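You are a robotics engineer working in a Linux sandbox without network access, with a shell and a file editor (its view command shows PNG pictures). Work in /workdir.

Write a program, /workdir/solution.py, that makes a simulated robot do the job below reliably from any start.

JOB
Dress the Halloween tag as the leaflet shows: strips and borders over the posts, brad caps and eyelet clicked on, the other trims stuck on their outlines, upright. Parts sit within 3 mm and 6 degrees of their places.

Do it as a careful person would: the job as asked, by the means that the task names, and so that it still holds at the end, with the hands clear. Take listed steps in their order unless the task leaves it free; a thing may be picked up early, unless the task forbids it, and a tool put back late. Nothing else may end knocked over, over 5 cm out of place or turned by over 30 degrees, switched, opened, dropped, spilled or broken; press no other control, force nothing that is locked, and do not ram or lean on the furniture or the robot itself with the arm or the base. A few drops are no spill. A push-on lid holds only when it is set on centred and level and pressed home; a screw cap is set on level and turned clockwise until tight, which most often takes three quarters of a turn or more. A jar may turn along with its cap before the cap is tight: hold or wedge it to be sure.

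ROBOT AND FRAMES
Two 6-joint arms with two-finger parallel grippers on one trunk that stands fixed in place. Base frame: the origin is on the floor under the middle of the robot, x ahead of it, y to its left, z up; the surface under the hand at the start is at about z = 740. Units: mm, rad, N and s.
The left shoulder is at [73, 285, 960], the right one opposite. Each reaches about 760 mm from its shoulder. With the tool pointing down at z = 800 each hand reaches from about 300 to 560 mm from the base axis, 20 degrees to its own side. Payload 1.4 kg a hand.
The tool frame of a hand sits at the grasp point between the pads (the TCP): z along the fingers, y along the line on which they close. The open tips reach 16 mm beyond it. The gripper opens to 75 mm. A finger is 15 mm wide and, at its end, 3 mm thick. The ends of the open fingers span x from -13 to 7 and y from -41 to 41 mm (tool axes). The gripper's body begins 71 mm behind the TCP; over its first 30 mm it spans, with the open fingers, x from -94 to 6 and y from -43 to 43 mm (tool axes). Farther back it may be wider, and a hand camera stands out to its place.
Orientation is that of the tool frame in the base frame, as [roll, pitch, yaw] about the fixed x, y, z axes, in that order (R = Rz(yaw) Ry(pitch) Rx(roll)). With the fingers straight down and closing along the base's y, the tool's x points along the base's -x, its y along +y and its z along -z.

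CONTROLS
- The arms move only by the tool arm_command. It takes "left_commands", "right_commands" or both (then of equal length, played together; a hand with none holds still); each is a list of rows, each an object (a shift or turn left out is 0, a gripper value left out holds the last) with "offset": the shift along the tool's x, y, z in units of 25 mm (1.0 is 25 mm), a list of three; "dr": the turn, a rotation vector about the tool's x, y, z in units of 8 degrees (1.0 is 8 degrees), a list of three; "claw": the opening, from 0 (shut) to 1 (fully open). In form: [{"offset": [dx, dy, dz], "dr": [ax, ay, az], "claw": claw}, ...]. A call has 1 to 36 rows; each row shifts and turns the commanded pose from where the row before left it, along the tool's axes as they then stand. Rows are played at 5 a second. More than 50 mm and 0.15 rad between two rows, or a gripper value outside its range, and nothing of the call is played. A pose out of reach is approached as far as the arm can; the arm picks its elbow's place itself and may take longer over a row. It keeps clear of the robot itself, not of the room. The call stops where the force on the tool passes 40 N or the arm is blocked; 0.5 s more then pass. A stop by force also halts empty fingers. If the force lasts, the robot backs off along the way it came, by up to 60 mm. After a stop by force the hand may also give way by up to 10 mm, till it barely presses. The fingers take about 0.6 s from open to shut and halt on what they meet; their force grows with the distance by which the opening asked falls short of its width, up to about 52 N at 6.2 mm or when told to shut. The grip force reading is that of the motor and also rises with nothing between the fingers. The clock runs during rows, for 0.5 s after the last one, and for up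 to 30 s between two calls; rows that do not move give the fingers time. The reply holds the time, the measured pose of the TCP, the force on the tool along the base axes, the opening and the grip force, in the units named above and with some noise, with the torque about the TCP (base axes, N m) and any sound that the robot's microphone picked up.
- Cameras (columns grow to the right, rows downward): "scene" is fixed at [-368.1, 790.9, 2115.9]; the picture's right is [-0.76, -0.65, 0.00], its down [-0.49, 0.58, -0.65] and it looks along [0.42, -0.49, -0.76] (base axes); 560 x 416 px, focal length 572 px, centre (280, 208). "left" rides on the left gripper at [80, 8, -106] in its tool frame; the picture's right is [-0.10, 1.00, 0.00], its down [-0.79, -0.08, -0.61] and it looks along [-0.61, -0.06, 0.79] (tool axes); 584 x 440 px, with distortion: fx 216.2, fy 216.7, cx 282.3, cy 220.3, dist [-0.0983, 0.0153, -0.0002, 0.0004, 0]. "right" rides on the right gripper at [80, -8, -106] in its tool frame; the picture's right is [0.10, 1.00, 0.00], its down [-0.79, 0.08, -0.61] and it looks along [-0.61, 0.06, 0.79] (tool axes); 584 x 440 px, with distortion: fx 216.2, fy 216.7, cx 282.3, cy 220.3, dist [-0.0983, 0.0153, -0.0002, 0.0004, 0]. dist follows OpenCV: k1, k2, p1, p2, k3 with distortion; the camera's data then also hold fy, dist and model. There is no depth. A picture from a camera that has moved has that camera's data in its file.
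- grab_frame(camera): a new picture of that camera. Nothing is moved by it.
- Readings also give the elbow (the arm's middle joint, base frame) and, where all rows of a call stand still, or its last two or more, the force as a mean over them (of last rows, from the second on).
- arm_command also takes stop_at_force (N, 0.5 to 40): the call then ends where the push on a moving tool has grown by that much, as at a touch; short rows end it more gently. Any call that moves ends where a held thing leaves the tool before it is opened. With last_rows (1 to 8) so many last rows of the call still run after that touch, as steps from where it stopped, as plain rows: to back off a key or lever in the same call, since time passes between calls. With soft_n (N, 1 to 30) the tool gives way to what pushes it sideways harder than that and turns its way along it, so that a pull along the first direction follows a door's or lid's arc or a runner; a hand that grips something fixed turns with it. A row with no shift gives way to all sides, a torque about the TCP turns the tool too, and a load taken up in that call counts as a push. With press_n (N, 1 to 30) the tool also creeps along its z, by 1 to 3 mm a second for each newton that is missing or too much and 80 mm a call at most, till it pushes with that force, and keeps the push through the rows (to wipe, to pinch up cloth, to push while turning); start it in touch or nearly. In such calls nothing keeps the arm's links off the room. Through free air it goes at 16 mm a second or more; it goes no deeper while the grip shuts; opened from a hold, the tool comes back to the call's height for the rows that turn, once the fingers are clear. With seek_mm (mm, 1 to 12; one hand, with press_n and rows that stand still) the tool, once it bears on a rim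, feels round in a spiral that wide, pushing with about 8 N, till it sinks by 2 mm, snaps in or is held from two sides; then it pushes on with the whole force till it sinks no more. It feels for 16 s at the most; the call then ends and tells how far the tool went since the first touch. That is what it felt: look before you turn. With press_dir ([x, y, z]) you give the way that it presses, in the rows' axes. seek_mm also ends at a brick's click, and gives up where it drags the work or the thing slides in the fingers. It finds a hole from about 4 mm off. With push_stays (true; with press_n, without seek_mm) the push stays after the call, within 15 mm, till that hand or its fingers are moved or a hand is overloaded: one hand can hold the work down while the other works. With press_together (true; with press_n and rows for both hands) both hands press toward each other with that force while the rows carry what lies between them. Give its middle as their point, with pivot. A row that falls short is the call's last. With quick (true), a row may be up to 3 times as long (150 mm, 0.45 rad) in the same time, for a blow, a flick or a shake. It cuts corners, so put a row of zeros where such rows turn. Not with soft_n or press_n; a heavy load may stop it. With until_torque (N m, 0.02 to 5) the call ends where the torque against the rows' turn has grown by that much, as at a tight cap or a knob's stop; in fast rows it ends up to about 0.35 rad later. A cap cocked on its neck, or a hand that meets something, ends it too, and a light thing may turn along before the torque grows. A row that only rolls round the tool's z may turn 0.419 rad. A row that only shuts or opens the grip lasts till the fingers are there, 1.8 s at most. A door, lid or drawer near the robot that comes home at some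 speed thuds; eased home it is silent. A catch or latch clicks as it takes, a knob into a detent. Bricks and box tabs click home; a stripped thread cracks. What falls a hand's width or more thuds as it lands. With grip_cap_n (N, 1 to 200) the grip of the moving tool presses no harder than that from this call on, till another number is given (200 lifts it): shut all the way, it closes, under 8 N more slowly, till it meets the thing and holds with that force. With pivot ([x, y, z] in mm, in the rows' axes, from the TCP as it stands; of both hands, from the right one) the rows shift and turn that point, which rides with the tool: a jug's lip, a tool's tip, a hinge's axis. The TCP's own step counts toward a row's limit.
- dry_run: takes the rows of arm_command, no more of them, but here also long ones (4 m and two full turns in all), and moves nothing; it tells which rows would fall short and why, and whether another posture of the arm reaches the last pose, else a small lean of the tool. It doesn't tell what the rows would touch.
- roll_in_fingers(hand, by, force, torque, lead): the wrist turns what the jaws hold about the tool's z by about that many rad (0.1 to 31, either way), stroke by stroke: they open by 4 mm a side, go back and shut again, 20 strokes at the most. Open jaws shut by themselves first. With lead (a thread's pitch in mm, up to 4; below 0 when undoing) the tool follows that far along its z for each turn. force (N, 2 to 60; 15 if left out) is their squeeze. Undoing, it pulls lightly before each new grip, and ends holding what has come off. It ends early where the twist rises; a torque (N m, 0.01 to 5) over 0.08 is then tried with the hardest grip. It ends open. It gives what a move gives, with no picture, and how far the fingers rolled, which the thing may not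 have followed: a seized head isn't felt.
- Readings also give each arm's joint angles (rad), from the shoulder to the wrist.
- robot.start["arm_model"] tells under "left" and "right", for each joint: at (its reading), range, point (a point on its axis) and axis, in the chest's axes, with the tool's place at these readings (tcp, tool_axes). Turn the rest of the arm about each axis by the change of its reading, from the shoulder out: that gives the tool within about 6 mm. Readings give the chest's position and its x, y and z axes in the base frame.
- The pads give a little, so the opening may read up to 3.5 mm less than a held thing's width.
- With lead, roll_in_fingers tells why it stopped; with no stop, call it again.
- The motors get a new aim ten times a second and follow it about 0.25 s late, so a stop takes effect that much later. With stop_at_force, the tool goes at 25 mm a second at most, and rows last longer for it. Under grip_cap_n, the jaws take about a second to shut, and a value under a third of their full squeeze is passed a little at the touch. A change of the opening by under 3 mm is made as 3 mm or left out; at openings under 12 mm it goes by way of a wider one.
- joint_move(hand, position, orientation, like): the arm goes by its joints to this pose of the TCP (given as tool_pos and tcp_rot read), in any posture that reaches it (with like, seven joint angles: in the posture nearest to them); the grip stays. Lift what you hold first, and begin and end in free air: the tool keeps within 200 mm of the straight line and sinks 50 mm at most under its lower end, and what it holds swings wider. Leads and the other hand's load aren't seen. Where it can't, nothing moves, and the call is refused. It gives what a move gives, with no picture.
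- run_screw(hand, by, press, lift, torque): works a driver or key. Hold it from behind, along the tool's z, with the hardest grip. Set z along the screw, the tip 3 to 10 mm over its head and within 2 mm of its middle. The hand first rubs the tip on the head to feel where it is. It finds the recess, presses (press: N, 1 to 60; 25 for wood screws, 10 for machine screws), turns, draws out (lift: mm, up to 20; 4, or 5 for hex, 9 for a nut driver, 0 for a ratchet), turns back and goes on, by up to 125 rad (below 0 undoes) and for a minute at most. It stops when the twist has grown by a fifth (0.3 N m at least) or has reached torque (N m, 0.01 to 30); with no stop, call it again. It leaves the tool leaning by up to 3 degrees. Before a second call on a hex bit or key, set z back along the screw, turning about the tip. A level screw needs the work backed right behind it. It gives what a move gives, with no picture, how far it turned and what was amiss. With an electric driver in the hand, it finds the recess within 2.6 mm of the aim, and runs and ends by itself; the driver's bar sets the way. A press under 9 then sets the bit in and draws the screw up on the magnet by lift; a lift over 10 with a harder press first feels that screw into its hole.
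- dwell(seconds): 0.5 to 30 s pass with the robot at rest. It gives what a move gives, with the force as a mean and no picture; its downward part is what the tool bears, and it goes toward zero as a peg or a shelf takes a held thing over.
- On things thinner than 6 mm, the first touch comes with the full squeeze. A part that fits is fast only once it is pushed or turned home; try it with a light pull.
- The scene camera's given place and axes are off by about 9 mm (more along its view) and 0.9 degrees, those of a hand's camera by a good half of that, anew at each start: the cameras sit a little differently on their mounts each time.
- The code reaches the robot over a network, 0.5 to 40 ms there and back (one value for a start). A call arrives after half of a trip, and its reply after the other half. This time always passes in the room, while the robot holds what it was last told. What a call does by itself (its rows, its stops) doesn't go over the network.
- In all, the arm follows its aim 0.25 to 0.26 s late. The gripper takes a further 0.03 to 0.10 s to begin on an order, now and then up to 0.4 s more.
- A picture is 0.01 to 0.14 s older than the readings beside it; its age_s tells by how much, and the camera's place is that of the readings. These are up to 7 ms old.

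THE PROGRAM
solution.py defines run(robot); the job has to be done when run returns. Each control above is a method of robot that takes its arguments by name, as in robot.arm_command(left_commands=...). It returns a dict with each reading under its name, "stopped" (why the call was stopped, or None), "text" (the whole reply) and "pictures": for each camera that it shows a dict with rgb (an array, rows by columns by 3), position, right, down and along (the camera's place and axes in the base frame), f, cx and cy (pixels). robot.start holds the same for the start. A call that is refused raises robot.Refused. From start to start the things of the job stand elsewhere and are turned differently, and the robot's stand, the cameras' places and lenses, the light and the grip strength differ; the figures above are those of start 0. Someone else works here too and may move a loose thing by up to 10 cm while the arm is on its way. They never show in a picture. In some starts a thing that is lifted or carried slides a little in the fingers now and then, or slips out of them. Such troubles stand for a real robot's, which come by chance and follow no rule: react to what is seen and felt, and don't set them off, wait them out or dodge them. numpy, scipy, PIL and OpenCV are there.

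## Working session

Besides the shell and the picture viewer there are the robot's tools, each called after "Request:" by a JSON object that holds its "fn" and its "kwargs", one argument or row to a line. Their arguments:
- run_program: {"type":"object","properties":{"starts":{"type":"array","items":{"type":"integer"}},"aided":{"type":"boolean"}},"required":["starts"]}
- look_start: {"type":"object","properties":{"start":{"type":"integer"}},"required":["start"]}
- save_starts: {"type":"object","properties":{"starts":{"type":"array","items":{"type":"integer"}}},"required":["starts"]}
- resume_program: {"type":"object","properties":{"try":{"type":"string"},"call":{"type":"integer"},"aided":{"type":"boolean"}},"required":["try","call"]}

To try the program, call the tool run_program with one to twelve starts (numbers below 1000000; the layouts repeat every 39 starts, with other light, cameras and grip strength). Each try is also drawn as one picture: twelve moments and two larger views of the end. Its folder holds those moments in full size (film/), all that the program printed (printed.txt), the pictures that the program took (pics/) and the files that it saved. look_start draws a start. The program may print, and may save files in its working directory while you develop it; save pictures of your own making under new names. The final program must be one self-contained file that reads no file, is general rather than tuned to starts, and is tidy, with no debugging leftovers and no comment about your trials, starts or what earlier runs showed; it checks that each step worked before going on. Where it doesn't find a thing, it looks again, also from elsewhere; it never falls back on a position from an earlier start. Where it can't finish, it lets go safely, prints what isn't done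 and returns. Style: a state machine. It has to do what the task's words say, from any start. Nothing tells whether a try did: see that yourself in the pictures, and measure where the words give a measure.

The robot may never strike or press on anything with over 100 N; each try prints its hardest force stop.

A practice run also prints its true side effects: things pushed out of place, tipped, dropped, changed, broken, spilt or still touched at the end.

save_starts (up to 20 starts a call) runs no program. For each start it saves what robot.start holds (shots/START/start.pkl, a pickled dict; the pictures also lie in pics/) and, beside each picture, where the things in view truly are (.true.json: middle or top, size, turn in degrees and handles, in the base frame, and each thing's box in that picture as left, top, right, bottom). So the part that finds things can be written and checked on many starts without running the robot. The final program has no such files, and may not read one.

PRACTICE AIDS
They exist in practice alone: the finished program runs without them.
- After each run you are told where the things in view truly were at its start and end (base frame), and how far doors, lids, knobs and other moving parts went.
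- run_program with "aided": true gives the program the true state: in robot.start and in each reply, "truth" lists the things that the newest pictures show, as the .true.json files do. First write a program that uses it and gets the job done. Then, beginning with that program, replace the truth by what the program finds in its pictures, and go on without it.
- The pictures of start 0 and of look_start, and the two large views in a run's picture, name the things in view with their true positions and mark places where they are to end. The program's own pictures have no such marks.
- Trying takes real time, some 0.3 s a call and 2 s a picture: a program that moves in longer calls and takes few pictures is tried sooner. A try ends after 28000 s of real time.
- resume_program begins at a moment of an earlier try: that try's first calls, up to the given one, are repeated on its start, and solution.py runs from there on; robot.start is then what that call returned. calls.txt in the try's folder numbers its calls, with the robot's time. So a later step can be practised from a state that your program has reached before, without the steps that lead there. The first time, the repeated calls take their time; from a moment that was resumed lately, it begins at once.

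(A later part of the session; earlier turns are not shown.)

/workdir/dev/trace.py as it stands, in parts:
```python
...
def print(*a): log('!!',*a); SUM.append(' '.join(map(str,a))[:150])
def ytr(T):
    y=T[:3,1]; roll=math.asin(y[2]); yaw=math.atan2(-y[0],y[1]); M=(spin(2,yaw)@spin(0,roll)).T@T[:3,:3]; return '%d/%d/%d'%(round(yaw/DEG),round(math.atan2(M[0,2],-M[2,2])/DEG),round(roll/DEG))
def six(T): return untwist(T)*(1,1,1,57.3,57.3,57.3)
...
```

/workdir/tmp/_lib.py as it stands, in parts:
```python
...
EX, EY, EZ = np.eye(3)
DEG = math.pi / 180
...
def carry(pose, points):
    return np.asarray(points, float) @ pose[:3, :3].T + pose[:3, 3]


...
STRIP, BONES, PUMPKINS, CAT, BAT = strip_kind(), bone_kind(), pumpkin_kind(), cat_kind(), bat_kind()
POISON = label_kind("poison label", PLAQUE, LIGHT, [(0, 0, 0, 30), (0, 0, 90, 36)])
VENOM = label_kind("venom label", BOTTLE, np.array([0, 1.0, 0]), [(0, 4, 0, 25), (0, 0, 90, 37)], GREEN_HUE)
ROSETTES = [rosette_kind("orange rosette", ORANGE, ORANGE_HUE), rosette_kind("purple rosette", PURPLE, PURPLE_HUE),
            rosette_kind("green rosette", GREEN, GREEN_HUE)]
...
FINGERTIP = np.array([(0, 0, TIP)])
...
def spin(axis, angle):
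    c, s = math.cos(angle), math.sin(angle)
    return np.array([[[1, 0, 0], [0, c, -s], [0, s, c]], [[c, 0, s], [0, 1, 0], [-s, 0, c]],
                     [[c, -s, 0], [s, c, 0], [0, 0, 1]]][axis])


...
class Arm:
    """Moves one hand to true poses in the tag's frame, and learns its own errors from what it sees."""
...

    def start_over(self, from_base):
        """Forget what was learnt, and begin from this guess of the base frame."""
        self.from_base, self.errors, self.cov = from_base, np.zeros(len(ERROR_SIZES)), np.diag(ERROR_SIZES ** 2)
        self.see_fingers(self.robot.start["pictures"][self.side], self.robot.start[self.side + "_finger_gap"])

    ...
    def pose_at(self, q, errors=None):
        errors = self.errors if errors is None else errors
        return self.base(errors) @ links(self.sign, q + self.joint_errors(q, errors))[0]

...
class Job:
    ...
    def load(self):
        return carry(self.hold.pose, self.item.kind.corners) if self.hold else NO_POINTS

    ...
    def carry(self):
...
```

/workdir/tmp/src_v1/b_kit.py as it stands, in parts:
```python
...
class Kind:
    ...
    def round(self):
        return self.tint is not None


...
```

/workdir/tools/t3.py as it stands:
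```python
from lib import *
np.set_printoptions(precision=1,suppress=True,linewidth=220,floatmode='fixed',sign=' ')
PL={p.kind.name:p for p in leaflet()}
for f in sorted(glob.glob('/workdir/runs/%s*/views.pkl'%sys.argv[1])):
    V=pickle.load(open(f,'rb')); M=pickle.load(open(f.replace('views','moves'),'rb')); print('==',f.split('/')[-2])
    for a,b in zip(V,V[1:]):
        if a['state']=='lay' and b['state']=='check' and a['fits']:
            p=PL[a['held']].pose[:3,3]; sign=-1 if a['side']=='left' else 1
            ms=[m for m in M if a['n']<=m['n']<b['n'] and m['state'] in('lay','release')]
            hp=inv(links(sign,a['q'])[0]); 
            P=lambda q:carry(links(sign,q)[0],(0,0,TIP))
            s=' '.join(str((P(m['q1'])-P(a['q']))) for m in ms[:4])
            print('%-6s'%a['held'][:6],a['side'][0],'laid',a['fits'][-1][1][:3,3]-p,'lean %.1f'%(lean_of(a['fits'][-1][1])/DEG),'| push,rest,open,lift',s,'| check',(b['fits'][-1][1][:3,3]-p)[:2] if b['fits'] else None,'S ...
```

```bash
cd /workdir && cat > tools/p1.py <<'EOF'
from lib import *
np.set_printoptions(precision=1,suppress=True,linewidth=220,floatmode='fixed',sign=' ')
def ytr(T):
    y=T[:3,1]; roll=math.asin(y[2]); yaw=math.atan2(-y[0],y[1]); M=(spin(2,yaw)@spin(0,roll)).T@T[:3,:3]; return '%d/%d/%d'%(round(yaw/DEG),round(math.atan2(M[0,2],-M[2,2])/DEG),round(roll/DEG))
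def pose_of(v,q):
    a=Arm.__new__(Arm); a.sign=-1 if v['side']=='left' else 1; a.errors=v['errors']; a.from_base=v['from_base']; return a.pose_at(q)
for f in sorted(glob.glob('/workdir/runs/%s*/views.pkl'%sys.argv[1])):
    V=pickle.load(open(f,'rb')); M=pickle.load(open(f.replace('views','moves'),'rb')); print('==',f.split('/')[-2])
    for k,g in itertools.groupby(M,key=lambda m:m['state']):
        g=list(g)
        if k!='press' or len(g)<4 or 'q1' not in g[-1]: continue
        g=g[-4:]
        v=[v for v in V if v['n']<=g[0]['n'] and v['side']==g[0]['side']][-1]
        vf=[v for v in V if v['n']<=g[0]['n'] and v['fits']][-1]; name,pose=vf['fits'][-1][:2]; kind=[k for k in (CAT,BAT,POISON,VENOM,*ROSETTES) if k.name==name][0]
        T=pose_of(v,g[0]['q1']); tip=FINGERTIP[0]+EX*7*np.clip(-T[2,0]/.1,-1,1); top=carry(pose,EZ*kind.height)
        print('%-6s'%name[:6],g[0]['side'][0],'%-9s'%ytr(T),' '.join(str(carry(pose_of(v,m['q1']),tip)-top) for m in g[:3]),' '.join('%d'%m['real'] for m in g),g[1]['force'],g[2]['force'])
EOF
python tools/p1.py 037
```

```text
== 037_start1
cat pi l -90/28/1  [-1.3  1.0  6.0] [ 0.0 -0.7 -0.7] [-1.6 -1.0  0.2] 29 39 4 1 [-1.0, 1.0, 2.2] [-4.0, 2.1, 0.3]
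== 037_start10
bat    r 90/21/0   [ 0.4  0.3  5.5] [ 1.3  0.9  0.2] [ 1.4  1.0 -0.0] 58 52 13 2 [-0.1, 0.1, 0.2] [1.8, 0.4, -0.1]
== 037_start13
bat    l 0/23/0    [ 0.4 -2.1  6.9] [-1.0  0.5  0.3] [-1.4  0.6 -0.2] 54 51 16 1 [-1.1, 0.7, 0.1] [-3.2, 1.1, -0.1]
== 037_start2
bat    l 1/15/-2   [ 1.4 -1.8  8.4] [-0.3 -0.7 -0.3] [-0.2 -0.4 -0.5] 1 2 4 2 [0.7, 1.0, 0.9] [-1.2, 0.9, 1.2]
poison r 88/36/-1  [ 2.3 -1.6  4.3] [ 1.7 -0.3  0.4] [ 0.9 -0.8 -0.1] 1 1 3 3 [-0.4, 0.0, 0.6] [0.3, -1.8, 3.1]
venom  r 90/28/0   [-0.0 -0.3  4.1] [ 0.0 -0.1  0.2] [-1.1 -0.7 -0.5] 67 56 17 2 [-0.9, -0.6, 0.3] [-2.7, -1.9, -0.4]
== 037_start21
cat pi r 90/28/0   [-0.2 -0.1  5.5] [-0.1 -0.3  0.1] [-0.2 -0.8 -0.1] 43 29 13 1 [-0.6, -0.8, 1.0] [2.1, -0.2, -0.8]
bat    r 91/22/0   [ 1.3  0.5  7.8] [ 0.4 -0.4  0.0] [ 1.0 -1.8 -0.3] 43 32 7 2 [-0.1, 0.3, 0.7] [-0.4, -0.3, 3.4]
poison r 90/1/0    [-1.3 -0.7  8.8] [-0.4 -0.2 -0.1] [ 0.5 -1.4  0.7] 45 28 3 2 [-2.9, -2.3, 1.0] [0.6, 1.6, -0.7]
venom  r 90/1/1    [-1.7 -1.5  3.2] [-0.4  0.8  0.2] [-0.5  0.7  0.1] 49 42 11 3 [0.4, 0.9, 1.0] [-0.9, -0.1, 0.8]
orange r 45/1/0    [-0.3  0.6  6.7] [-1.1 -0.3  0.1] [-1.3  0.2  0.3] 48 38 3 3 [-0.1, -1.4, 0.3] [-0.1, -0.9, 1.4]
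purple r 75/0/0    [ 0.6  1.1  7.5] [ 0.2  0.4 -0.1] [-0.2  0.4  0.4] 55 57 6 3 [0.2, 0.4, 4.3] [-0.6, -1.1, 1.0]
green  r 75/-1/1   [ 0.4 -1.2  6.1] [ 0.6 -0.0  1.0] [-0.4 -0.2  1.0] 104 59 12 2 [-1.1, -0.4, 0.2] [0.2, -0.2, -0.4]
== 037_start22
cat pi l -90/7/0   [-1.2 -0.5  7.0] [-0.7  0.8 -1.1] [-1.3  1.1 -1.5] 50 33 7 2 [-1.3, 2.1, 0.8] [-2.5, 2.1, 1.5]
bat    l 0/17/0    [ 0.8 -1.1  7.9] [-1.0  0.0 -1.3] [-1.9  0.5 -1.4] 37 36 8 2 [-1.1, 0.9, 0.4] [-3.4, 2.2, 0.4]
poison r 91/1/1    [-1.4 -1.1  4.3] [-0.3 -0.9 -0.0] [ 0.2 -1.4 -0.3] 44 34 8 2 [-1.2, -0.6, 0.3] [1.3, 2.1, 1.2]
venom  r 91/2/0    [-1.4  0.2  3.8] [-1.5 -0.9 -0.0] [-1.7 -0.9  0.2] 2 1 5 2 [-2.1, -1.2, 1.5] [-1.3, -0.2, 2.2]
orange r 45/0/0    [-1.1 -1.8  4.2] [-1.8 -1.1 -0.0] [-1.5 -2.2  0.2] 39 26 4 2 [1.5, 1.4, 2.0] [-0.8, -0.8, 0.6]
purple r 74/0/0    [-0.4 -0.5  6.1] [ 0.6  0.2  1.0] [ 1.0 -0.2  0.6] 45 43 10 2 [-0.5, -0.4, 0.5] [0.0, 0.4, 1.0]
green  r 75/0/0    [-0.3 -1.1  4.8] [-0.2 -0.5  0.3] [ 0.4 -1.1  0.1] 98 73 19 3 [-0.5, -0.7, -0.7] [-0.2, 1.1, 0.7]
== 037_start3
bat    l 1/25/0    [-1.2  0.4  3.1] [-0.6 -0.4 -2.6] [-0.6 -0.6 -2.3] 55 30 4 2 [-2.2, 0.8, 2.1] [-2.0, 1.4, 2.9]
poison l -90/-1/-3 [-0.2  0.5  0.9] [ 2.0 -1.5  2.8] [ 0.7 -0.2  1.5] 93 9 2 1 [1.3, -0.9, -0.5] [-1.9, 0.7, -0.4]
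== 037_start30
cat pi l 90/0/-1   [ 1.3 -1.1  6.3] [ 0.6  1.2 -1.3] [-0.8  1.0  0.1] 2 1 3 1 [-2.0, 1.6, 2.8] [-3.0, 1.4, 1.3]
bat    l 1/27/-1   [ 0.8  0.7  5.1] [-0.8 -1.4 -1.2] [-0.3 -1.5 -0.7] 35 22 4 2 [-2.8, 1.3, 1.4] [0.1, -0.4, 2.9]
poison r 90/29/0   [-0.8 -2.1  3.9] [ 0.4 -0.4  1.3] [ 0.5 -2.6  0.9] 53 32 9 1 [-1.1, 0.1, 1.1] [-0.5, -0.2, -0.5]
venom  r 91/17/-1  [-0.3  0.6  6.6] [ 0.3 -0.7  1.4] [-0.1 -1.2  0.3] 98 78 16 3 [0.0, 0.6, 0.1] [-0.2, 0.5, 2.4]
== 037_start37
cat pi l -90/27/0  [-3.8  0.8 -0.1] [-0.5 -0.8 -0.7] [-0.4 -1.5 -0.1] 47 1 4 2 [-4.8, 2.8, 0.2] [0.6, -0.8, 0.8]
bat    l 1/30/0    [-0.3 -0.1  6.4] [-0.0 -0.4 -0.8] [-0.8 -0.4 -3.2] 49 31 4 1 [-2.2, 2.8, 1.2] [2.1, -1.5, 0.4]
poison l -90/16/-1 [ 0.9  1.3  7.8] [ 0.9  0.5  1.5] [ 1.9  1.1  0.7] 56 65 18 2 [1.8, -0.2, -0.6] [-0.3, -0.7, -0.9]
== 037_start5
cat pi l 90/0/0    [-0.6  0.3  7.0] [ 0.3  0.8  0.1] [ 1.0  0.6  1.6] 34 35 9 2 [-0.5, -0.3, 0.2] [-2.1, 0.5, 0.6]
bat    l 91/-1/0   [-1.6  0.8  3.2] [-2.3  1.5 -1.2] [-1.7  1.9 -0.5] 37 26 5 2 [-2.8, 1.3, 1.8] [0.0, 0.7, 1.0]
poison l -90/16/-2 [-1.3  0.9  5.9] [-2.4  2.2 -0.9] [-2.5  2.3 -0.4] 52 38 4 3 [-1.1, 0.3, 2.6] [-1.1, -0.2, 1.9]
venom  l -90/16/0  [ 0.3  1.5  6.5] [-0.4  1.3 -0.5] [ 0.5  1.9 -0.2] 65 46 12 2 [-0.6, 0.1, 1.0] [0.2, 1.0, 2.5]
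orange r 45/19/0   [ 0.6 -1.2  3.9] [ 1.0  1.0  0.7] [-0.2  0.5  0.7] 111 54 7 3 [2.4, 2.1, 1.0] [-0.6, -0.9, -0.1]
== 037_start8
cat pi l 90/-7/-1  [ 1.1 -0.1  7.5] [-0.1  0.5 -0.6] [ 0.3  0.7 -0.1] 1 2 4 2 [0.0, 0.6, 1.5] [0.6, -0.6, 1.1]
bat    l 0/30/-1   [ 0.5 -0.9  9.7] [ 0.5  0.5 -0.0] [ 1.6  1.5 -0.7] 42 49 3 2 [0.8, -0.2, 0.1] [-2.2, 0.9, 1.1]
poison r 90/28/0   [-0.3  0.1  6.9] [-1.8 -2.2 -0.4] [-2.0 -2.0 -0.1] 1 2 4 2 [-2.4, -1.9, 0.8] [2.7, 0.7, 2.0]
venom  r 90/16/0   [-0.7 -1.6  4.1] [ 0.4  0.6 -3.3] [ 0.3  0.6 -3.1] 65 30 4 2 [-1.4, -2.0, 2.5] [-1.5, -1.1, 0.9]
== 037_start9
cat pi r 89/46/1   [-0.9  0.5 -0.7] [ 0.7 -0.8 -0.2] [ 1.4 -0.6  3.3] 73 3 3 1 [2.2, 0.6, 0.0] [-2.7, -1.2, -0.2]
bat    r -1/34/-1  [-2.2 -1.8  2.3] [-1.2 -1.9 -6.3] [ 1.5 -2.6 -5.4] 53 43 4 2 [-0.5, -1.2, 0.4] [1.7, 1.5, 0.2]
```

```bash
cd /workdir && sed -n 385,405p runs/037_start37/trace.txt; grep -n -B22 -A1 "PRESS" runs/037_start8/trace.txt | tail -26; cat tools/v1.py
```

```text
[395 t516 r1111 c23] CARRY 
   look #398 l tag=0.80/117 d[0.4 0.4 0.3] tool [47.3 -8.2 44.6] 0/29/0
     fit bat 0.84/0.80/56 moved [-0.  -0.2 -0. ] -> [48.3 -8.4 25.9] lean 0.2 yaw 0.2
     hold True [ 8.3 -0.1 16.7] anchors [60.5 -8.4 25.9 48.2  3.8 25.9] gap 34.2 TRUE-est [-0.3  0.4  0.6] yaw -90 tilt 1
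[398 t523 r1120 c24] LAY goal [ 48.7 -10.    5. ] 0/29/0 open 42
     steer 1: [1.4 1.6] -> [0.7 0.7]
   look #401 l tag=0.79/138 d[0.4 0.2 0.5] tool [47.8 -9.5 26.3] 1/29/-1
     fit bat 0.75/0.73/50 moved [-0.1 -0.  -0.1] -> [48.7 -9.9  7.6] lean 0.4 yaw 0.5
     hold True [ 8.4 -0.2 16.8] anchors [60.9 -9.8  7.5 48.6  2.4  7.5] gap 34.2 TRUE-est [ 0.3 -0.1 -0.1] yaw -90 tilt 1
     steer 0: [0.2 0.5] -> [0.2 0.5]
   look #403 l tag=0.77/133 d[-0.1 -0.1 -0.2] tool [48.5 -8.7 23.9] 0/30/-1
     fit bat 0.54/0.47/36 moved [0.2 0.2 0.4] -> [49.6 -9.   5.3] lean 0.4 yaw 0.3
     fit bat 0.64/0.57/44 moved [-3.7 -0.   2.5] -> [45.7 -9.2  7.5] lean 2.4 yaw 0.3
     hold True [ 8.1 -0.  16.6] anchors [61.8 -8.9  5.4 49.5  3.3  5.3] gap 34.2 TRUE-est [-0.5 -0.   0.2] yaw -90 tilt 2
[404 t531 r1138 c24] RELEASE 
[408 t537 r1265 c24] CHECK 
   look #411 l tag=0.87/279 d[-2.1 -2.1 -0.6] tool [ 7.2 29.  53.1] -36/20/0
     fit bat 0.78/0.70/56 moved [-0.5  1.1 -0. ] -> [48.2 -8.9  5. ] lean 4.0 yaw -2.4
     fault bat 0.77 TRUE-est [ 0.5 -0.2 -0.5] yaw -90 tilt 0
[411 t540 r1328 c24] PRESS 
[417 t550 r1474 c24] CHOOSE 
469-[505 t636 r1304 c30] CHOOSE ora(38,-150,0) eye(-95,-283,92) gre(-31,-287,0) pur(22,-229,0)
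--
483-[516 t650 r1324 c30] CARRY 
484-   look #519 r tag=0.84/202 d[ 0.2 -0.1  0.6] tool [-19.6 -16.9  43.4] 90/16/0
485-     fit venom label 0.64/0.51/35 moved [-0.1 -0.  -0. ] -> [-19.4 -21.5  24.7] lean 0.3 yaw -0.2
486-     fit venom label 0.65/0.51/36 moved [-0.  -1.5  0.7] -> [-19.3 -22.9  25.4] lean 2.0 yaw -0.3
487-     hold True [ 9.6 -0.1 16.7] anchors [ -5.5 -21.5  24.8 -19.3  -7.6  24.7] gap 23.4 TRUE-est [-0.6  0.5 -0.2] yaw -90 tilt 0
488-[519 t655 r1331 c30] LAY goal [-20.  -20.5   0. ] 90/16/0 open 32
489-     steer 1: [3.3 1.5] -> [0.8 1.1]
490-   look #522 r tag=0.77/148 d[ 0.1 -0.4 -0.6] tool [-21.  -17.8  19.1] 90/16/0
491-     fit venom label 0.95/0.87/52 moved [0.  0.1 0.1] -> [-20.9 -22.4   0.6] lean 0.3 yaw 0.1
492-     hold True [ 9.5 -0.1 16.6] anchors [ -7.  -22.3   0.6 -20.9  -8.5   0.6] gap 23.4 TRUE-est [-0.1  0.4 -1.1] yaw -90 tilt 0
493-     steer 6: [2.1 1.7] -> [0.5 1.6]
494-   look #530 r tag=0.82/153 d[0.7 0.1 0.7] tool [-20.5 -16.2  18.9] 90/16/0
495-     fit venom label 0.96/0.92/53 moved [0.1 0.1 0. ] -> [-19.6 -20.6   1.1] lean 0.4 yaw 0.1
496-     hold True [ 9.4 -0.2 16.5] anchors [ -5.7 -20.6   1.2 -19.6  -6.8   1.2] gap 23.4 TRUE-est [-0.4 -0.3 -0.6] yaw -90 tilt 0
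497-[531 t668 r1355 c31] RELEASE 
498-[535 t674 r1498 c31] CHECK 
499-   look #536 r tag=0.81/189 d[-0.2  0.5 -0.3] tool [-18.5 -15.   57.8] 90/16/0
500-     fit venom label 0.99/0.98/74 moved [2.  1.6 0. ] -> [-18.  -18.9   0. ] lean 1.8 yaw 0.4
501-     fault venom label 0.85 TRUE-est [-1.  -1.  -0.5] yaw -90 tilt 0
502-   look #539 r tag=0.67/117 d[-0.8  1.  -0.2] tool [-52.5 -56.9  50.6] 39/5/0
503-     fit venom label 0.99/0.98/74 moved [-0.1 -0.3  0. ] -> [-18.1 -19.2   0. ] lean 1.1 yaw 0.1
504-     fault venom label 0.77 TRUE-est [-1.  -0.8 -0.5] yaw -90 tilt 0
505:[539 t677 r1618 c31] PRESS 
506-   SLOW call 541 108 s for 3.4
from rp import *
R=Run(sys.argv[1]); ns=eval(sys.argv[2]); N=sorted(R.N)
ims=[]
for n in ns:
    n=min(N,key=lambda m:abs(m-n)); v=R.view(n); f=v.d['fits']
    ims.append(label(draw(v,[(KINDS[k].shape,p) for k,p,sc,c in f[-1:]],int(sys.argv[4]) if len(sys.argv)>4 else 1,eval(sys.argv[5]) if len(sys.argv)>5 else None),'%d %s %s'%(n,v.d['state'],v.d['side'])))
sheet('/workdir/tmp/a.png',ims,int(sys.argv[3]) if len(sys.argv)>3 else 3)
```

```bash
cd /workdir/tools && grep -n "look #" ../runs/037_start37/trace.txt | sed -n '/#411/,$p' | head -30; python v1.py 037_start37 "[403,411,474,477]" 2 3 "(150,60,420,260)"
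```

```text
401:   look #411 l tag=0.87/279 d[-2.1 -2.1 -0.6] tool [ 7.2 29.  53.1] -36/20/0
407:   look #422 r tag=0.94/63 d[ 0.7 -1.   0.5] tool [  94.7 -192.    46. ] 0/22/0
412:   look #427 r tag=0.84/54 d[0.1 0.  0.2] tool [  93.7 -190.4   20.8] 0/22/0
415:   look #431 r tag=0.92/65 d[-0.5 -0.  -0.7] tool [  92.2 -190.8   40.3] 0/22/0
419:   look #434 r tag=0.73/122 d[0.2 0.1 0.2] tool [-103.8 -103.8   35.8] 45/23/0
424:   look #441 r tag=0.72/138 d[-0.5  0.  -0.3] tool [-106.7 -105.2   46.5] 45/22/0
427:   look #446 l tag=0.87/253 d[ 0.6 -0.3  0.5] tool [-99.1 -97.3  33.4] -45/16/0
432:   look #453 l tag=0.86/233 d[ 0.1 -0.2  0.2] tool [-102.2 -100.9   14. ] -45/16/0
435:   look #457 l tag=0.87/277 d[ 0.1 -0.2 -0.5] tool [-103.1 -100.5   33.7] -45/16/0
439:   look #460 l tag=0.85/191 d[-1.5 -1.4  0.8] tool [-20.2  18.8  43.3] -90/16/0
444:   look #464 l tag=0.86/183 d[-0.2  0.1 -0.3] tool [-18.5  21.1  20. ] -90/16/0
448:   look #468 l tag=0.88/184 d[ 0.  -0.4  0.5] tool [-19.   21.9  18.2] -90/16/-1
453:   look #474 l tag=0.89/229 d[ 0.3  0.4 -0.6] tool [-19.6  22.7  46.7] -90/16/-1
456:   look #477 l tag=0.89/232 d[-0.  -1.   0.2] tool [-50.1  56.4  55.6] -38/5/0
463:   look #488 r tag=None tool [  94.  -270.5   45.2] 0/22/0
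468:   look #495 r tag=None tool [  91.6 -270.1   19.9] 1/22/0
471:   look #502 r tag=None tool [  93.  -270.1   42.8] 1/22/0
476:   look #505 r tag=0.76/99 d[-0.   0.2  0.1] tool [-100.5 -102.    36.6] 45/22/0
481:   look #512 r tag=0.80/131 d[ 0.  -0.2 -0.2] tool [-100.9 -102.1   48.9] 45/22/0
484:   look #515 r tag=0.82/164 d[-1.3  0.5  0.1] tool [-103.7  -97.4   35.2] 135/8/0
489:   look #518 r tag=0.83/161 d[-0.5  0.4  0.3] tool [-100.5  -98.3   13.2] 135/8/0
492:   look #522 r tag=0.82/163 d[-1.   0.3 -0. ] tool [-102.   -98.8   36.6] 135/8/0
496:   look #525 r tag=0.89/212 d[ 0.4 -1.1 -0. ] tool [-17.1 -19.7  42.2] 90/9/0
502:   look #531 r tag=0.88/168 d[ 0.2 -0.6 -0.2] tool [-18.4 -20.1  21.3] 90/9/0
506:   look #537 r tag=0.88/153 d[-0.3  0.3  0.1] tool [-18.7 -18.8  18.1] 90/9/0
513:   look #543 r tag=0.90/163 d[-1.6  1.3 -0.3] tool [-23.6 -22.2  46.8] 90/8/1
517:   look #546 r tag=0.95/200 d[0.  0.4 0. ] tool [-56.6 -50.3  56. ] 34/5/0
```

View /workdir/tmp/a.png

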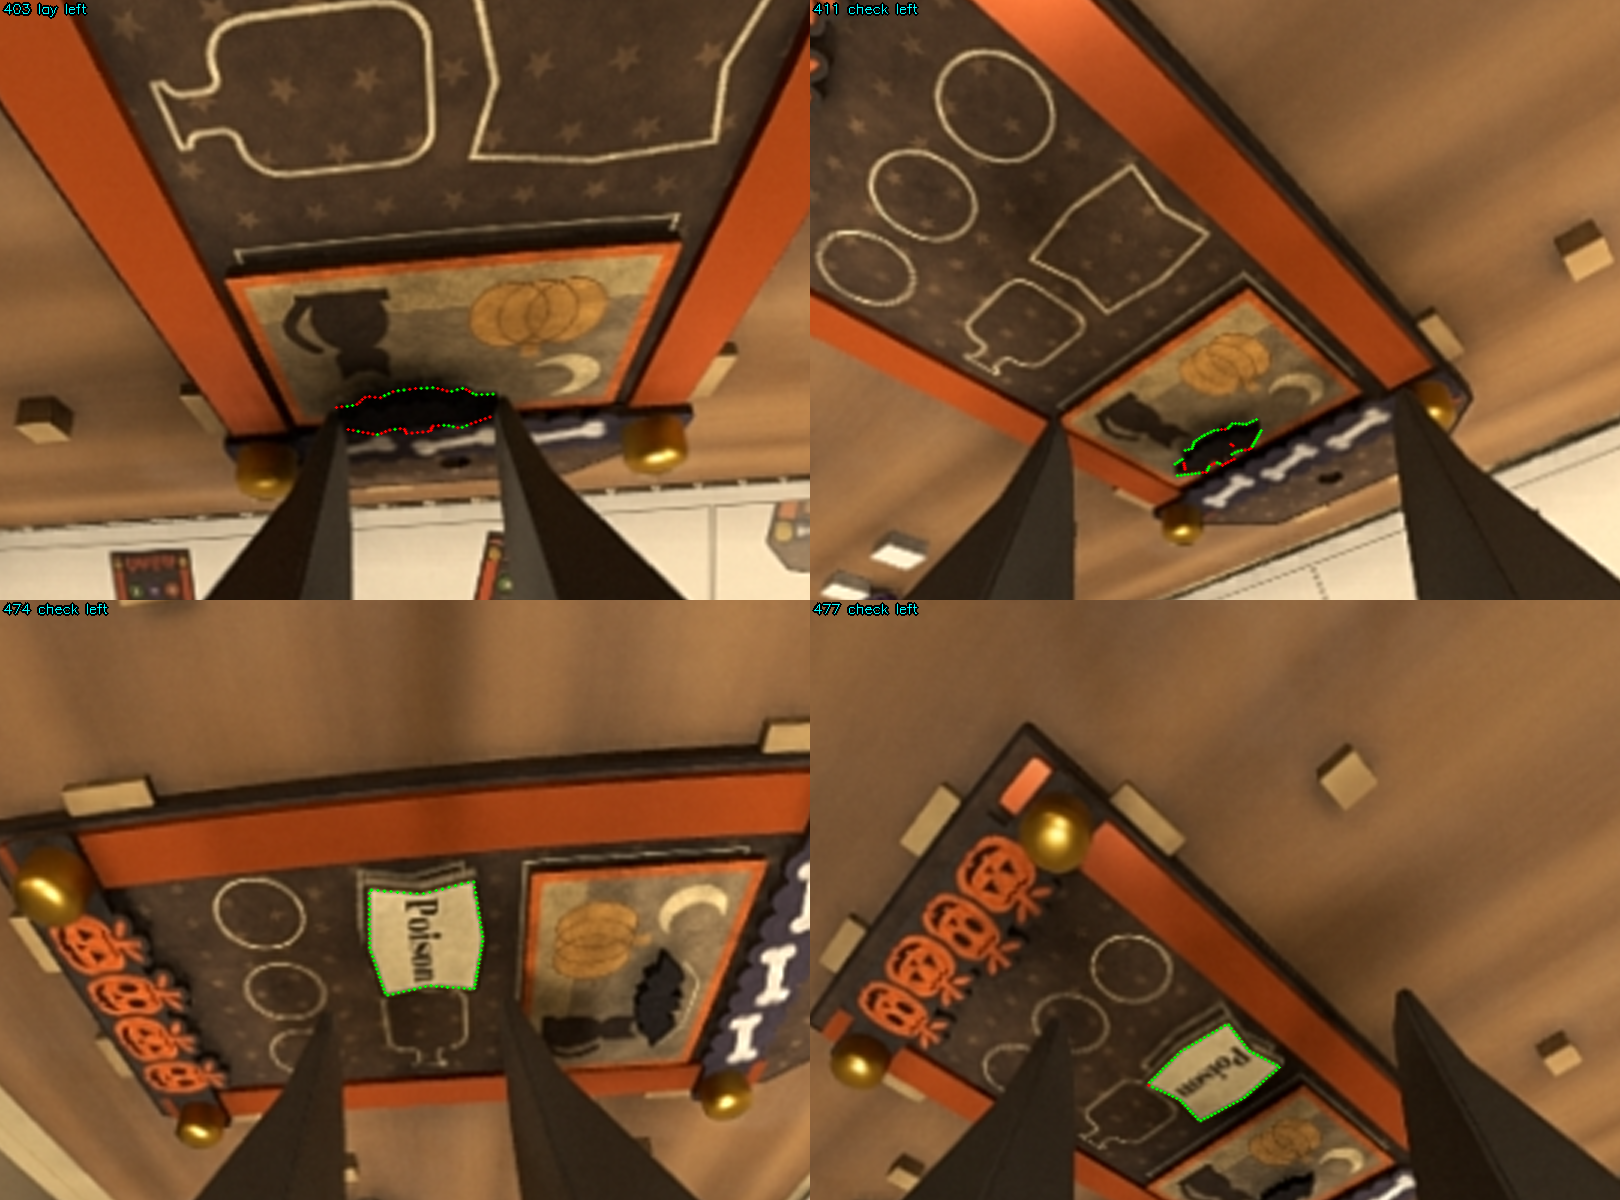

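```bash
cd /workdir && python tools/t3.py 037
```

```text
== 037_start1
cat pi l laid [-1.1  0.1  1.6] lean 0.3 | push,rest,open,lift [ 0.1  0.4 -1.5] [-0.1  0.5 -1.9] [-0.1  0.5 -1.9] [-0.7  0.9  8.1] | check [-2.6  0.7] S
bat    l laid [-2.6 -0.8  2.3] lean 5.7 | push,rest,open,lift [ 0.7 -0.1  0.2] [ 0.6 -0.2 -0.0] [ 0.7 -0.3  0.4] [ 0.6 -0.8 10.6] | check [ 1.0 -0.9] S
== 037_start10
cat pi l laid [-0.7  1.1  1.7] lean 0.2 | push,rest,open,lift [ 0.9  0.8 -2.0] [ 1.4  1.3 -2.0] [ 1.4  1.3 -2.0] [ 2.1  0.3  9.9] | check [-1.7  2.5] -
bat    r laid [ 0.3  1.0 -0.1] lean 0.6 | push,rest,open,lift [-1.1 -1.0  0.3] [-0.8 -0.7  0.5] [-0.8 -0.7  0.5] [-1.3 -1.3 10.3] | check [ 0.2  0.8] S
poison r laid [-0.1  1.9 -0.5] lean 0.1 | push,rest,open,lift [-0.2  0.1  1.8] [ 0.3  0.1  2.5] [ 0.5  0.2  2.6] [-0.2 -0.2 13.0] | check [ 1.1  2.5] S
== 037_start13
cat pi l laid [ 1.2 -2.4 -0.0] lean 0.2 | push,rest,open,lift [-1.6 -0.7  0.1] [-1.9 -0.7 -0.1] [-1.7 -0.6  0.3] [-2.3 -0.2 10.6] | check [ 1.3 -2.7] -
bat    l laid [-4.0  1.3  2.0] lean 0.3 | push,rest,open,lift [-0.1 -0.1  0.3] [ 0.1  0.2  0.5] [ 0.5 -0.9  0.7] [  0.1   0.1  11.4] | check [-2.5  1.2] -
bat    l laid [-2.0  1.1  1.5] lean 1.9 | push,rest,open,lift [ 0.6  0.2  0.1] [ 0.9  0.3  0.4] [ 1.0  1.0  0.8] [-0.7  2.4  9.6] | check [-0.2  1.0] S
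poison r laid [ 0.8  1.2  0.5] lean 0.7 | push,rest,open,lift [-1.0 -0.8 -2.7] [-1.0 -1.0 -2.7] [-1.2 -0.7 -2.7] [-1.9 -1.4  5.0] | check [ 0.0  2.9] S
poison l laid [ 1.3  1.5  0.4] lean 0.1 | push,rest,open,lift [-2.0  0.3  0.7] [-2.3  0.1  1.0] [-2.3 -0.0  1.0] [-4.0  1.0  9.4] | check [ 0.5  3.1] S
== 037_start2
bat    l laid [-0.3 -1.2  1.5] lean 0.7 | push,rest,open,lift [-0.1 -0.7 -0.7] [ 0.2 -1.3 -0.5] [ 0.1 -0.5 -0.9] [ 0.1 -0.3 11.8] | check [ 4.8  0.0] -
bat    l laid [ 0.4 -0.8 -1.0] lean 10.0 | push,rest,open,lift [-0.7 -1.6 -0.4] [ 0.6 -2.4  2.3] [-0.6 -0.5 -1.9] [-0.5 -0.3  8.6] | check [ 0.6 -0.6] -
poison r laid [ 0.3  0.3  3.4] lean 0.3 | push,rest,open,lift [ 0.7 -0.4 -0.1] [ 1.3 -0.8  0.3] [ 1.1 -0.8  0.3] [-0.3 -1.5  7.0] | check [ 0.1 -0.6] -
venom  r laid [-0.2 -0.0  2.1] lean 0.2 | push,rest,open,lift [-0.3 -0.9 -1.7] [-0.2 -1.1 -2.2] [-0.7 -1.2 -2.0] [-2.0 -2.1  5.8] | check [-1.4 -0.8] S
orange r laid [-0.2  1.2  3.4] lean 0.5 | push,rest,open,lift [ 0.2  0.2 -0.4] [ 0.1  0.5 -0.3] [-0.4  0.4 -0.6] [-0.4 -0.6 11.3] | check [ 2.0  3.6] S
== 037_start21
cat pi r laid [-0.6  0.4 -0.4] lean 0.1 | push,rest,open,lift [ 0.0 -0.5  0.2] [-0.2 -0.1  0.1] [-0.3 -0.1  0.1] [  1.4   1.1  11.8] | check [-0.2 -0.1] S
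bat    r laid [-0.2  0.8 -1.6] lean 1.1 | push,rest,open,lift [-1.6  0.7  1.0] [-1.7  1.3  1.5] [-1.5  1.1  1.7] [  0.1   1.0  13.8] | check [-0.8 -1.4] S
poison r laid [-0.6 -0.7 -0.2] lean 0.2 | push,rest,open,lift [ 0.8 -1.7  1.0] [ 1.2 -1.4  1.0] [ 1.0 -1.4  1.0] [ 0.2 -2.3 11.5] | check [ 0.1 -0.3] S
venom  r laid [ 0.1  0.4  0.4] lean 0.3 | push,rest,open,lift [-0.2 -1.2 -0.3] [ 0.3 -1.3 -0.3] [ 0.3 -1.4 -0.3] [-1.2 -2.0 10.3] | check [-0.1  0.6] S
orange r laid [ 0.5  0.0 -0.3] lean 0.1 | push,rest,open,lift [-0.7 -0.7  0.1] [-0.7 -0.8  0.0] [-0.8 -0.9  0.1] [-0.4 -1.7 10.6] | check [-0.2 -0.5] S
purple r laid [-0.0  0.7  0.3] lean 0.3 | push,rest,open,lift [-0.2 -1.2 -1.6] [ 0.4 -1.4 -1.8] [ 0.2 -1.2 -1.8] [ 0.8 -1.6 11.1] | check [-0.3  1.3] S
green  r laid [-0.2  0.4  0.1] lean 0.1 | push,rest,open,lift [-1.7 -1.5 -1.8] [-0.4 -0.7 -1.4] [-0.7 -0.5 -1.4] [-1.4 -1.4  9.1] | check [-0.5 -0.7] S
== 037_start22
cat pi l laid [-0.2 -1.3  2.1] lean 0.7 | push,rest,open,lift [ 0.3  1.0 -1.9] [ 0.3  1.0 -2.3] [ 0.4  1.2 -2.3] [ 0.1  1.6  9.2] | check [-1.3 -0.5] S
bat    l laid [-0.9 -0.3  3.3] lean 0.5 | push,rest,open,lift [-0.6  0.4 -0.5] [-0.7 -0.0 -0.8] [-0.8  1.8 -0.5] [-2.1  3.4  7.1] | check [ 0.8 -0.1] S
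poison r laid [-1.2  0.2 -0.9] lean 0.4 | push,rest,open,lift [-0.2 -0.9 -0.3] [-0.2 -1.2 -0.7] [ 0.0 -1.2 -0.6] [-1.8 -2.3  8.6] | check [-1.6 -1.2] S
venom  r laid [ 0.9  0.7  1.1] lean 0.5 | push,rest,open,lift [ 0.4 -0.4 -0.4] [ 0.6 -0.6 -0.4] [ 0.7 -0.7 -0.4] [-0.3 -1.3  9.0] | check [ 0.9  1.4] -
orange r laid [-0.1 -0.3 -0.1] lean 0.1 | push,rest,open,lift [ 0.2 -0.9  0.1] [ 1.0 -1.3  0.4] [ 0.6 -1.5 -0.2] [-0.5 -3.1  8.0] | check [ 0.6  0.4] S
purple r laid [ 0.9  0.5 -0.0] lean 0.4 | push,rest,open,lift [ 0.5 -0.8  0.0] [ 0.7 -1.2  0.0] [ 0.9 -1.6  0.0] [ 0.1 -2.1 10.8] | check [ 0.9  1.0] S
green  r laid [-0.1  0.3 -0.2] lean 0.1 | push,rest,open,lift [ 0.2 -0.5  0.1] [ 0.1 -0.5  0.1] [ 0.2 -0.7  0.1] [-0.5 -1.3 10.6] | check [-0.3  0.2] S
== 037_start3
cat pi l laid [ 1.5 -0.1  2.0] lean 0.4 | push,rest,open,lift [ 1.8 -0.5 -0.2] [ 3.4  0.3  0.9] [ 2.1 -0.6  1.0] [  3.4   0.6  10.6] | check [ 2.6 -1.0] -
bat    l laid [-0.6 -0.5  3.2] lean 3.9 | push,rest,open,lift [-1.7  0.1 -3.5] [-1.4  1.0 -3.9] [-1.4  0.9 -3.8] [-0.9  2.0  4.5] | check [-1.0  0.2] S
poison l laid [-0.8 -0.6  0.7] lean 0.6 | push,rest,open,lift [-0.7 -0.2 -0.5] [-0.0  0.1 -0.1] [-1.7 -0.4 -0.3] [-2.1  0.4  9.9] | check [-0.8 -1.0] S
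venom  l laid [-0.1 -0.5  0.8] lean 0.2 | push,rest,open,lift [ 1.3 -0.6  1.7] [ 2.0 -0.6  2.6] [ 2.0 -0.6  2.4] [  1.0   0.0  11.8] | check [ 2.2 -1.5] S
== 037_start30
cat pi l laid [-0.8 -0.6  1.0] lean 0.2 | push,rest,open,lift [ 0.9  0.8 -0.5] [ 1.0  1.0 -0.5] [ 2.4  0.9 -0.1] [ 2.1  1.4  9.6] | check [-1.0 -0.2] -
bat    l laid [-3.7  0.4  2.6] lean 2.5 | push,rest,open,lift [-0.7  0.4 -0.2] [-0.7  0.4 -0.3] [-0.7  0.3 -0.3] [-1.3  0.9  9.2] | check [-2.9  0.7] -
bat    l laid [-2.7  0.1  2.4] lean 3.5 | push,rest,open,lift [-0.1  0.9 -1.0] [ 0.2  1.2 -0.9] [ 1.0  0.3 -0.7] [-0.7  1.5  6.6] | check [-1.5  0.3] S
poison r laid [-1.3 -0.5  0.7] lean 0.6 | push,rest,open,lift [ 1.2  0.7  0.5] [ 1.4  0.1 -0.1] [ 1.7  0.9  0.1] [ 0.5 -0.2  8.8] | check [-1.2  0.3] S
venom  r laid [-1.1 -0.7  1.1] lean 0.9 | push,rest,open,lift [ 1.2  0.3 -0.5] [ 0.7  0.1 -0.9] [ 0.6  0.2 -0.8] [-0.3 -0.8  9.7] | check [-1.4  0.1] S
orange r laid [-0.6 -0.7  1.1] lean 0.2 | push,rest,open,lift [ 0.2 -0.8 -1.0] [ 0.5 -1.1 -1.1] [ 0.3 -0.8 -1.0] [ 0.3 -1.4  9.8] | check [-1.0 -1.3] S
== 037_start37
cat pi l laid [ 1.2  0.5  0.2] lean 0.1 | push,rest,open,lift [ 0.2 -0.3  1.8] [-0.3 -0.2  1.4] [-0.3  0.0  1.6] [-0.9 -0.3 13.0] | check [ 2.3 -0.6] S
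bat    l laid [-3.0  0.8  2.5] lean 2.4 | push,rest,open,lift [-0.3  0.4 -0.7] [-0.1  0.9 -1.1] [-0.2  0.7 -1.1] [-0.8  2.4  6.7] | check [-0.5  1.1] S
poison l laid [ 0.7  0.7 -0.1] lean 0.2 | push,rest,open,lift [-2.1 -0.2  0.2] [-0.6 -1.9  2.4] [-0.7 -2.1  2.3] [-1.5 -0.9 10.2] | check [ 2.2  0.1] S
venom  r laid [ 1.0 -0.4  0.7] lean 0.6 | push,rest,open,lift [-2.4 -1.4 -0.9] [-2.4 -1.3 -0.6] [-2.5 -1.1 -0.6] [-2.7 -2.7  9.6] | check [-0.9 -2.4] S
== 037_start5
cat pi l laid [-0.6 -0.9 -0.0] lean 0.4 | push,rest,open,lift [-0.8  1.0 -0.1] [-0.6  1.0  0.0] [-0.5  1.1  0.0] [-0.9  1.0 10.6] | check [-1.2 -0.9] S
bat    l laid [-1.1 -1.5 -0.5] lean 0.1 | push,rest,open,lift [-0.5  0.4 -0.3] [-0.4  0.3 -0.1] [ 0.0 -0.1 -0.1] [-1.7  0.8  8.8] | check [-1.1 -1.8] S
poison l laid [-0.1  0.1 -0.4] lean 0.0 | push,rest,open,lift [-2.1  0.6 -0.2] [-1.8  0.1  0.1] [-1.8  0.3  0.0] [-2.2  1.4  9.9] | check [-0.3  0.9] S
venom  l laid [ 2.2 -0.5  0.9] lean 0.1 | push,rest,open,lift [-3.2  1.2 -1.4] [-3.3  0.8 -1.0] [-3.8  1.0 -1.2] [-4.5  2.6  9.5] | check [ 0.4  1.0] S
orange r laid [ 0.8 -0.6  0.5] lean 0.4 | push,rest,open,lift [-0.3 -0.9 -2.1] [-0.4 -0.9 -2.3] [-0.0 -0.8 -1.1] [-0.8 -1.8  6.9] | check [ 0.8 -0.9] S
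== 037_start8
cat pi l laid [-0.6 -0.3  0.6] lean 0.1 | push,rest,open,lift [ 0.8  1.7 -1.2] [ 1.0  2.1 -1.1] [ 0.7  2.2 -1.2] [ 0.5  2.6  9.1] | check [-1.0  0.4] -
bat    l laid [ 0.4 -0.1  1.4] lean 0.1 | push,rest,open,lift [ 0.5  0.3 -0.4] [ 0.4  0.2 -0.7] [ 0.5  0.5 -0.7] [-0.4  0.4  9.3] | check [-0.9  0.3] S
poison r laid [ 0.8  0.4  2.5] lean 0.4 | push,rest,open,lift [ 0.2 -2.3 -0.5] [ 0.1 -2.7 -1.6] [-0.2 -2.2 -1.3] [-1.4 -1.5  9.5] | check [-1.5 -0.7] -
venom  r laid [ 0.4 -0.1  1.1] lean 0.4 | push,rest,open,lift [ 1.6  1.4  3.8] [ 3.1  1.4  6.1] [ 2.9  1.6  5.9] [  2.6   1.6  18.0] | check [ 2.0  1.6] S
== 037_start9
cat pi r laid [-0.3 -1.3 -0.2] lean 0.4 | push,rest,open,lift [ 0.6  0.7 -1.7] [ 0.5  1.0 -1.5] [ 1.4  0.5 -0.9] [-0.0 -0.5  4.5] | check [ 0.4 -1.8] S
bat    l laid [ 0.4  0.8  1.0] lean 0.2 | push,rest,open,lift [-1.1  1.8 -3.7] [-0.5  1.4 -3.2] [-0.8  1.8 -3.9] [-1.2  1.8  4.9] | check [ 4.0  0.5] S
bat    r laid [-0.1 -0.9  0.3] lean 0.2 | push,rest,open,lift [-0.8 -0.5 -1.5] [-0.6 -1.4 -2.4] [ 0.3 -1.7 -2.4] [-1.3 -3.3  2.6] | check [ 0.6 -1.5] S
```

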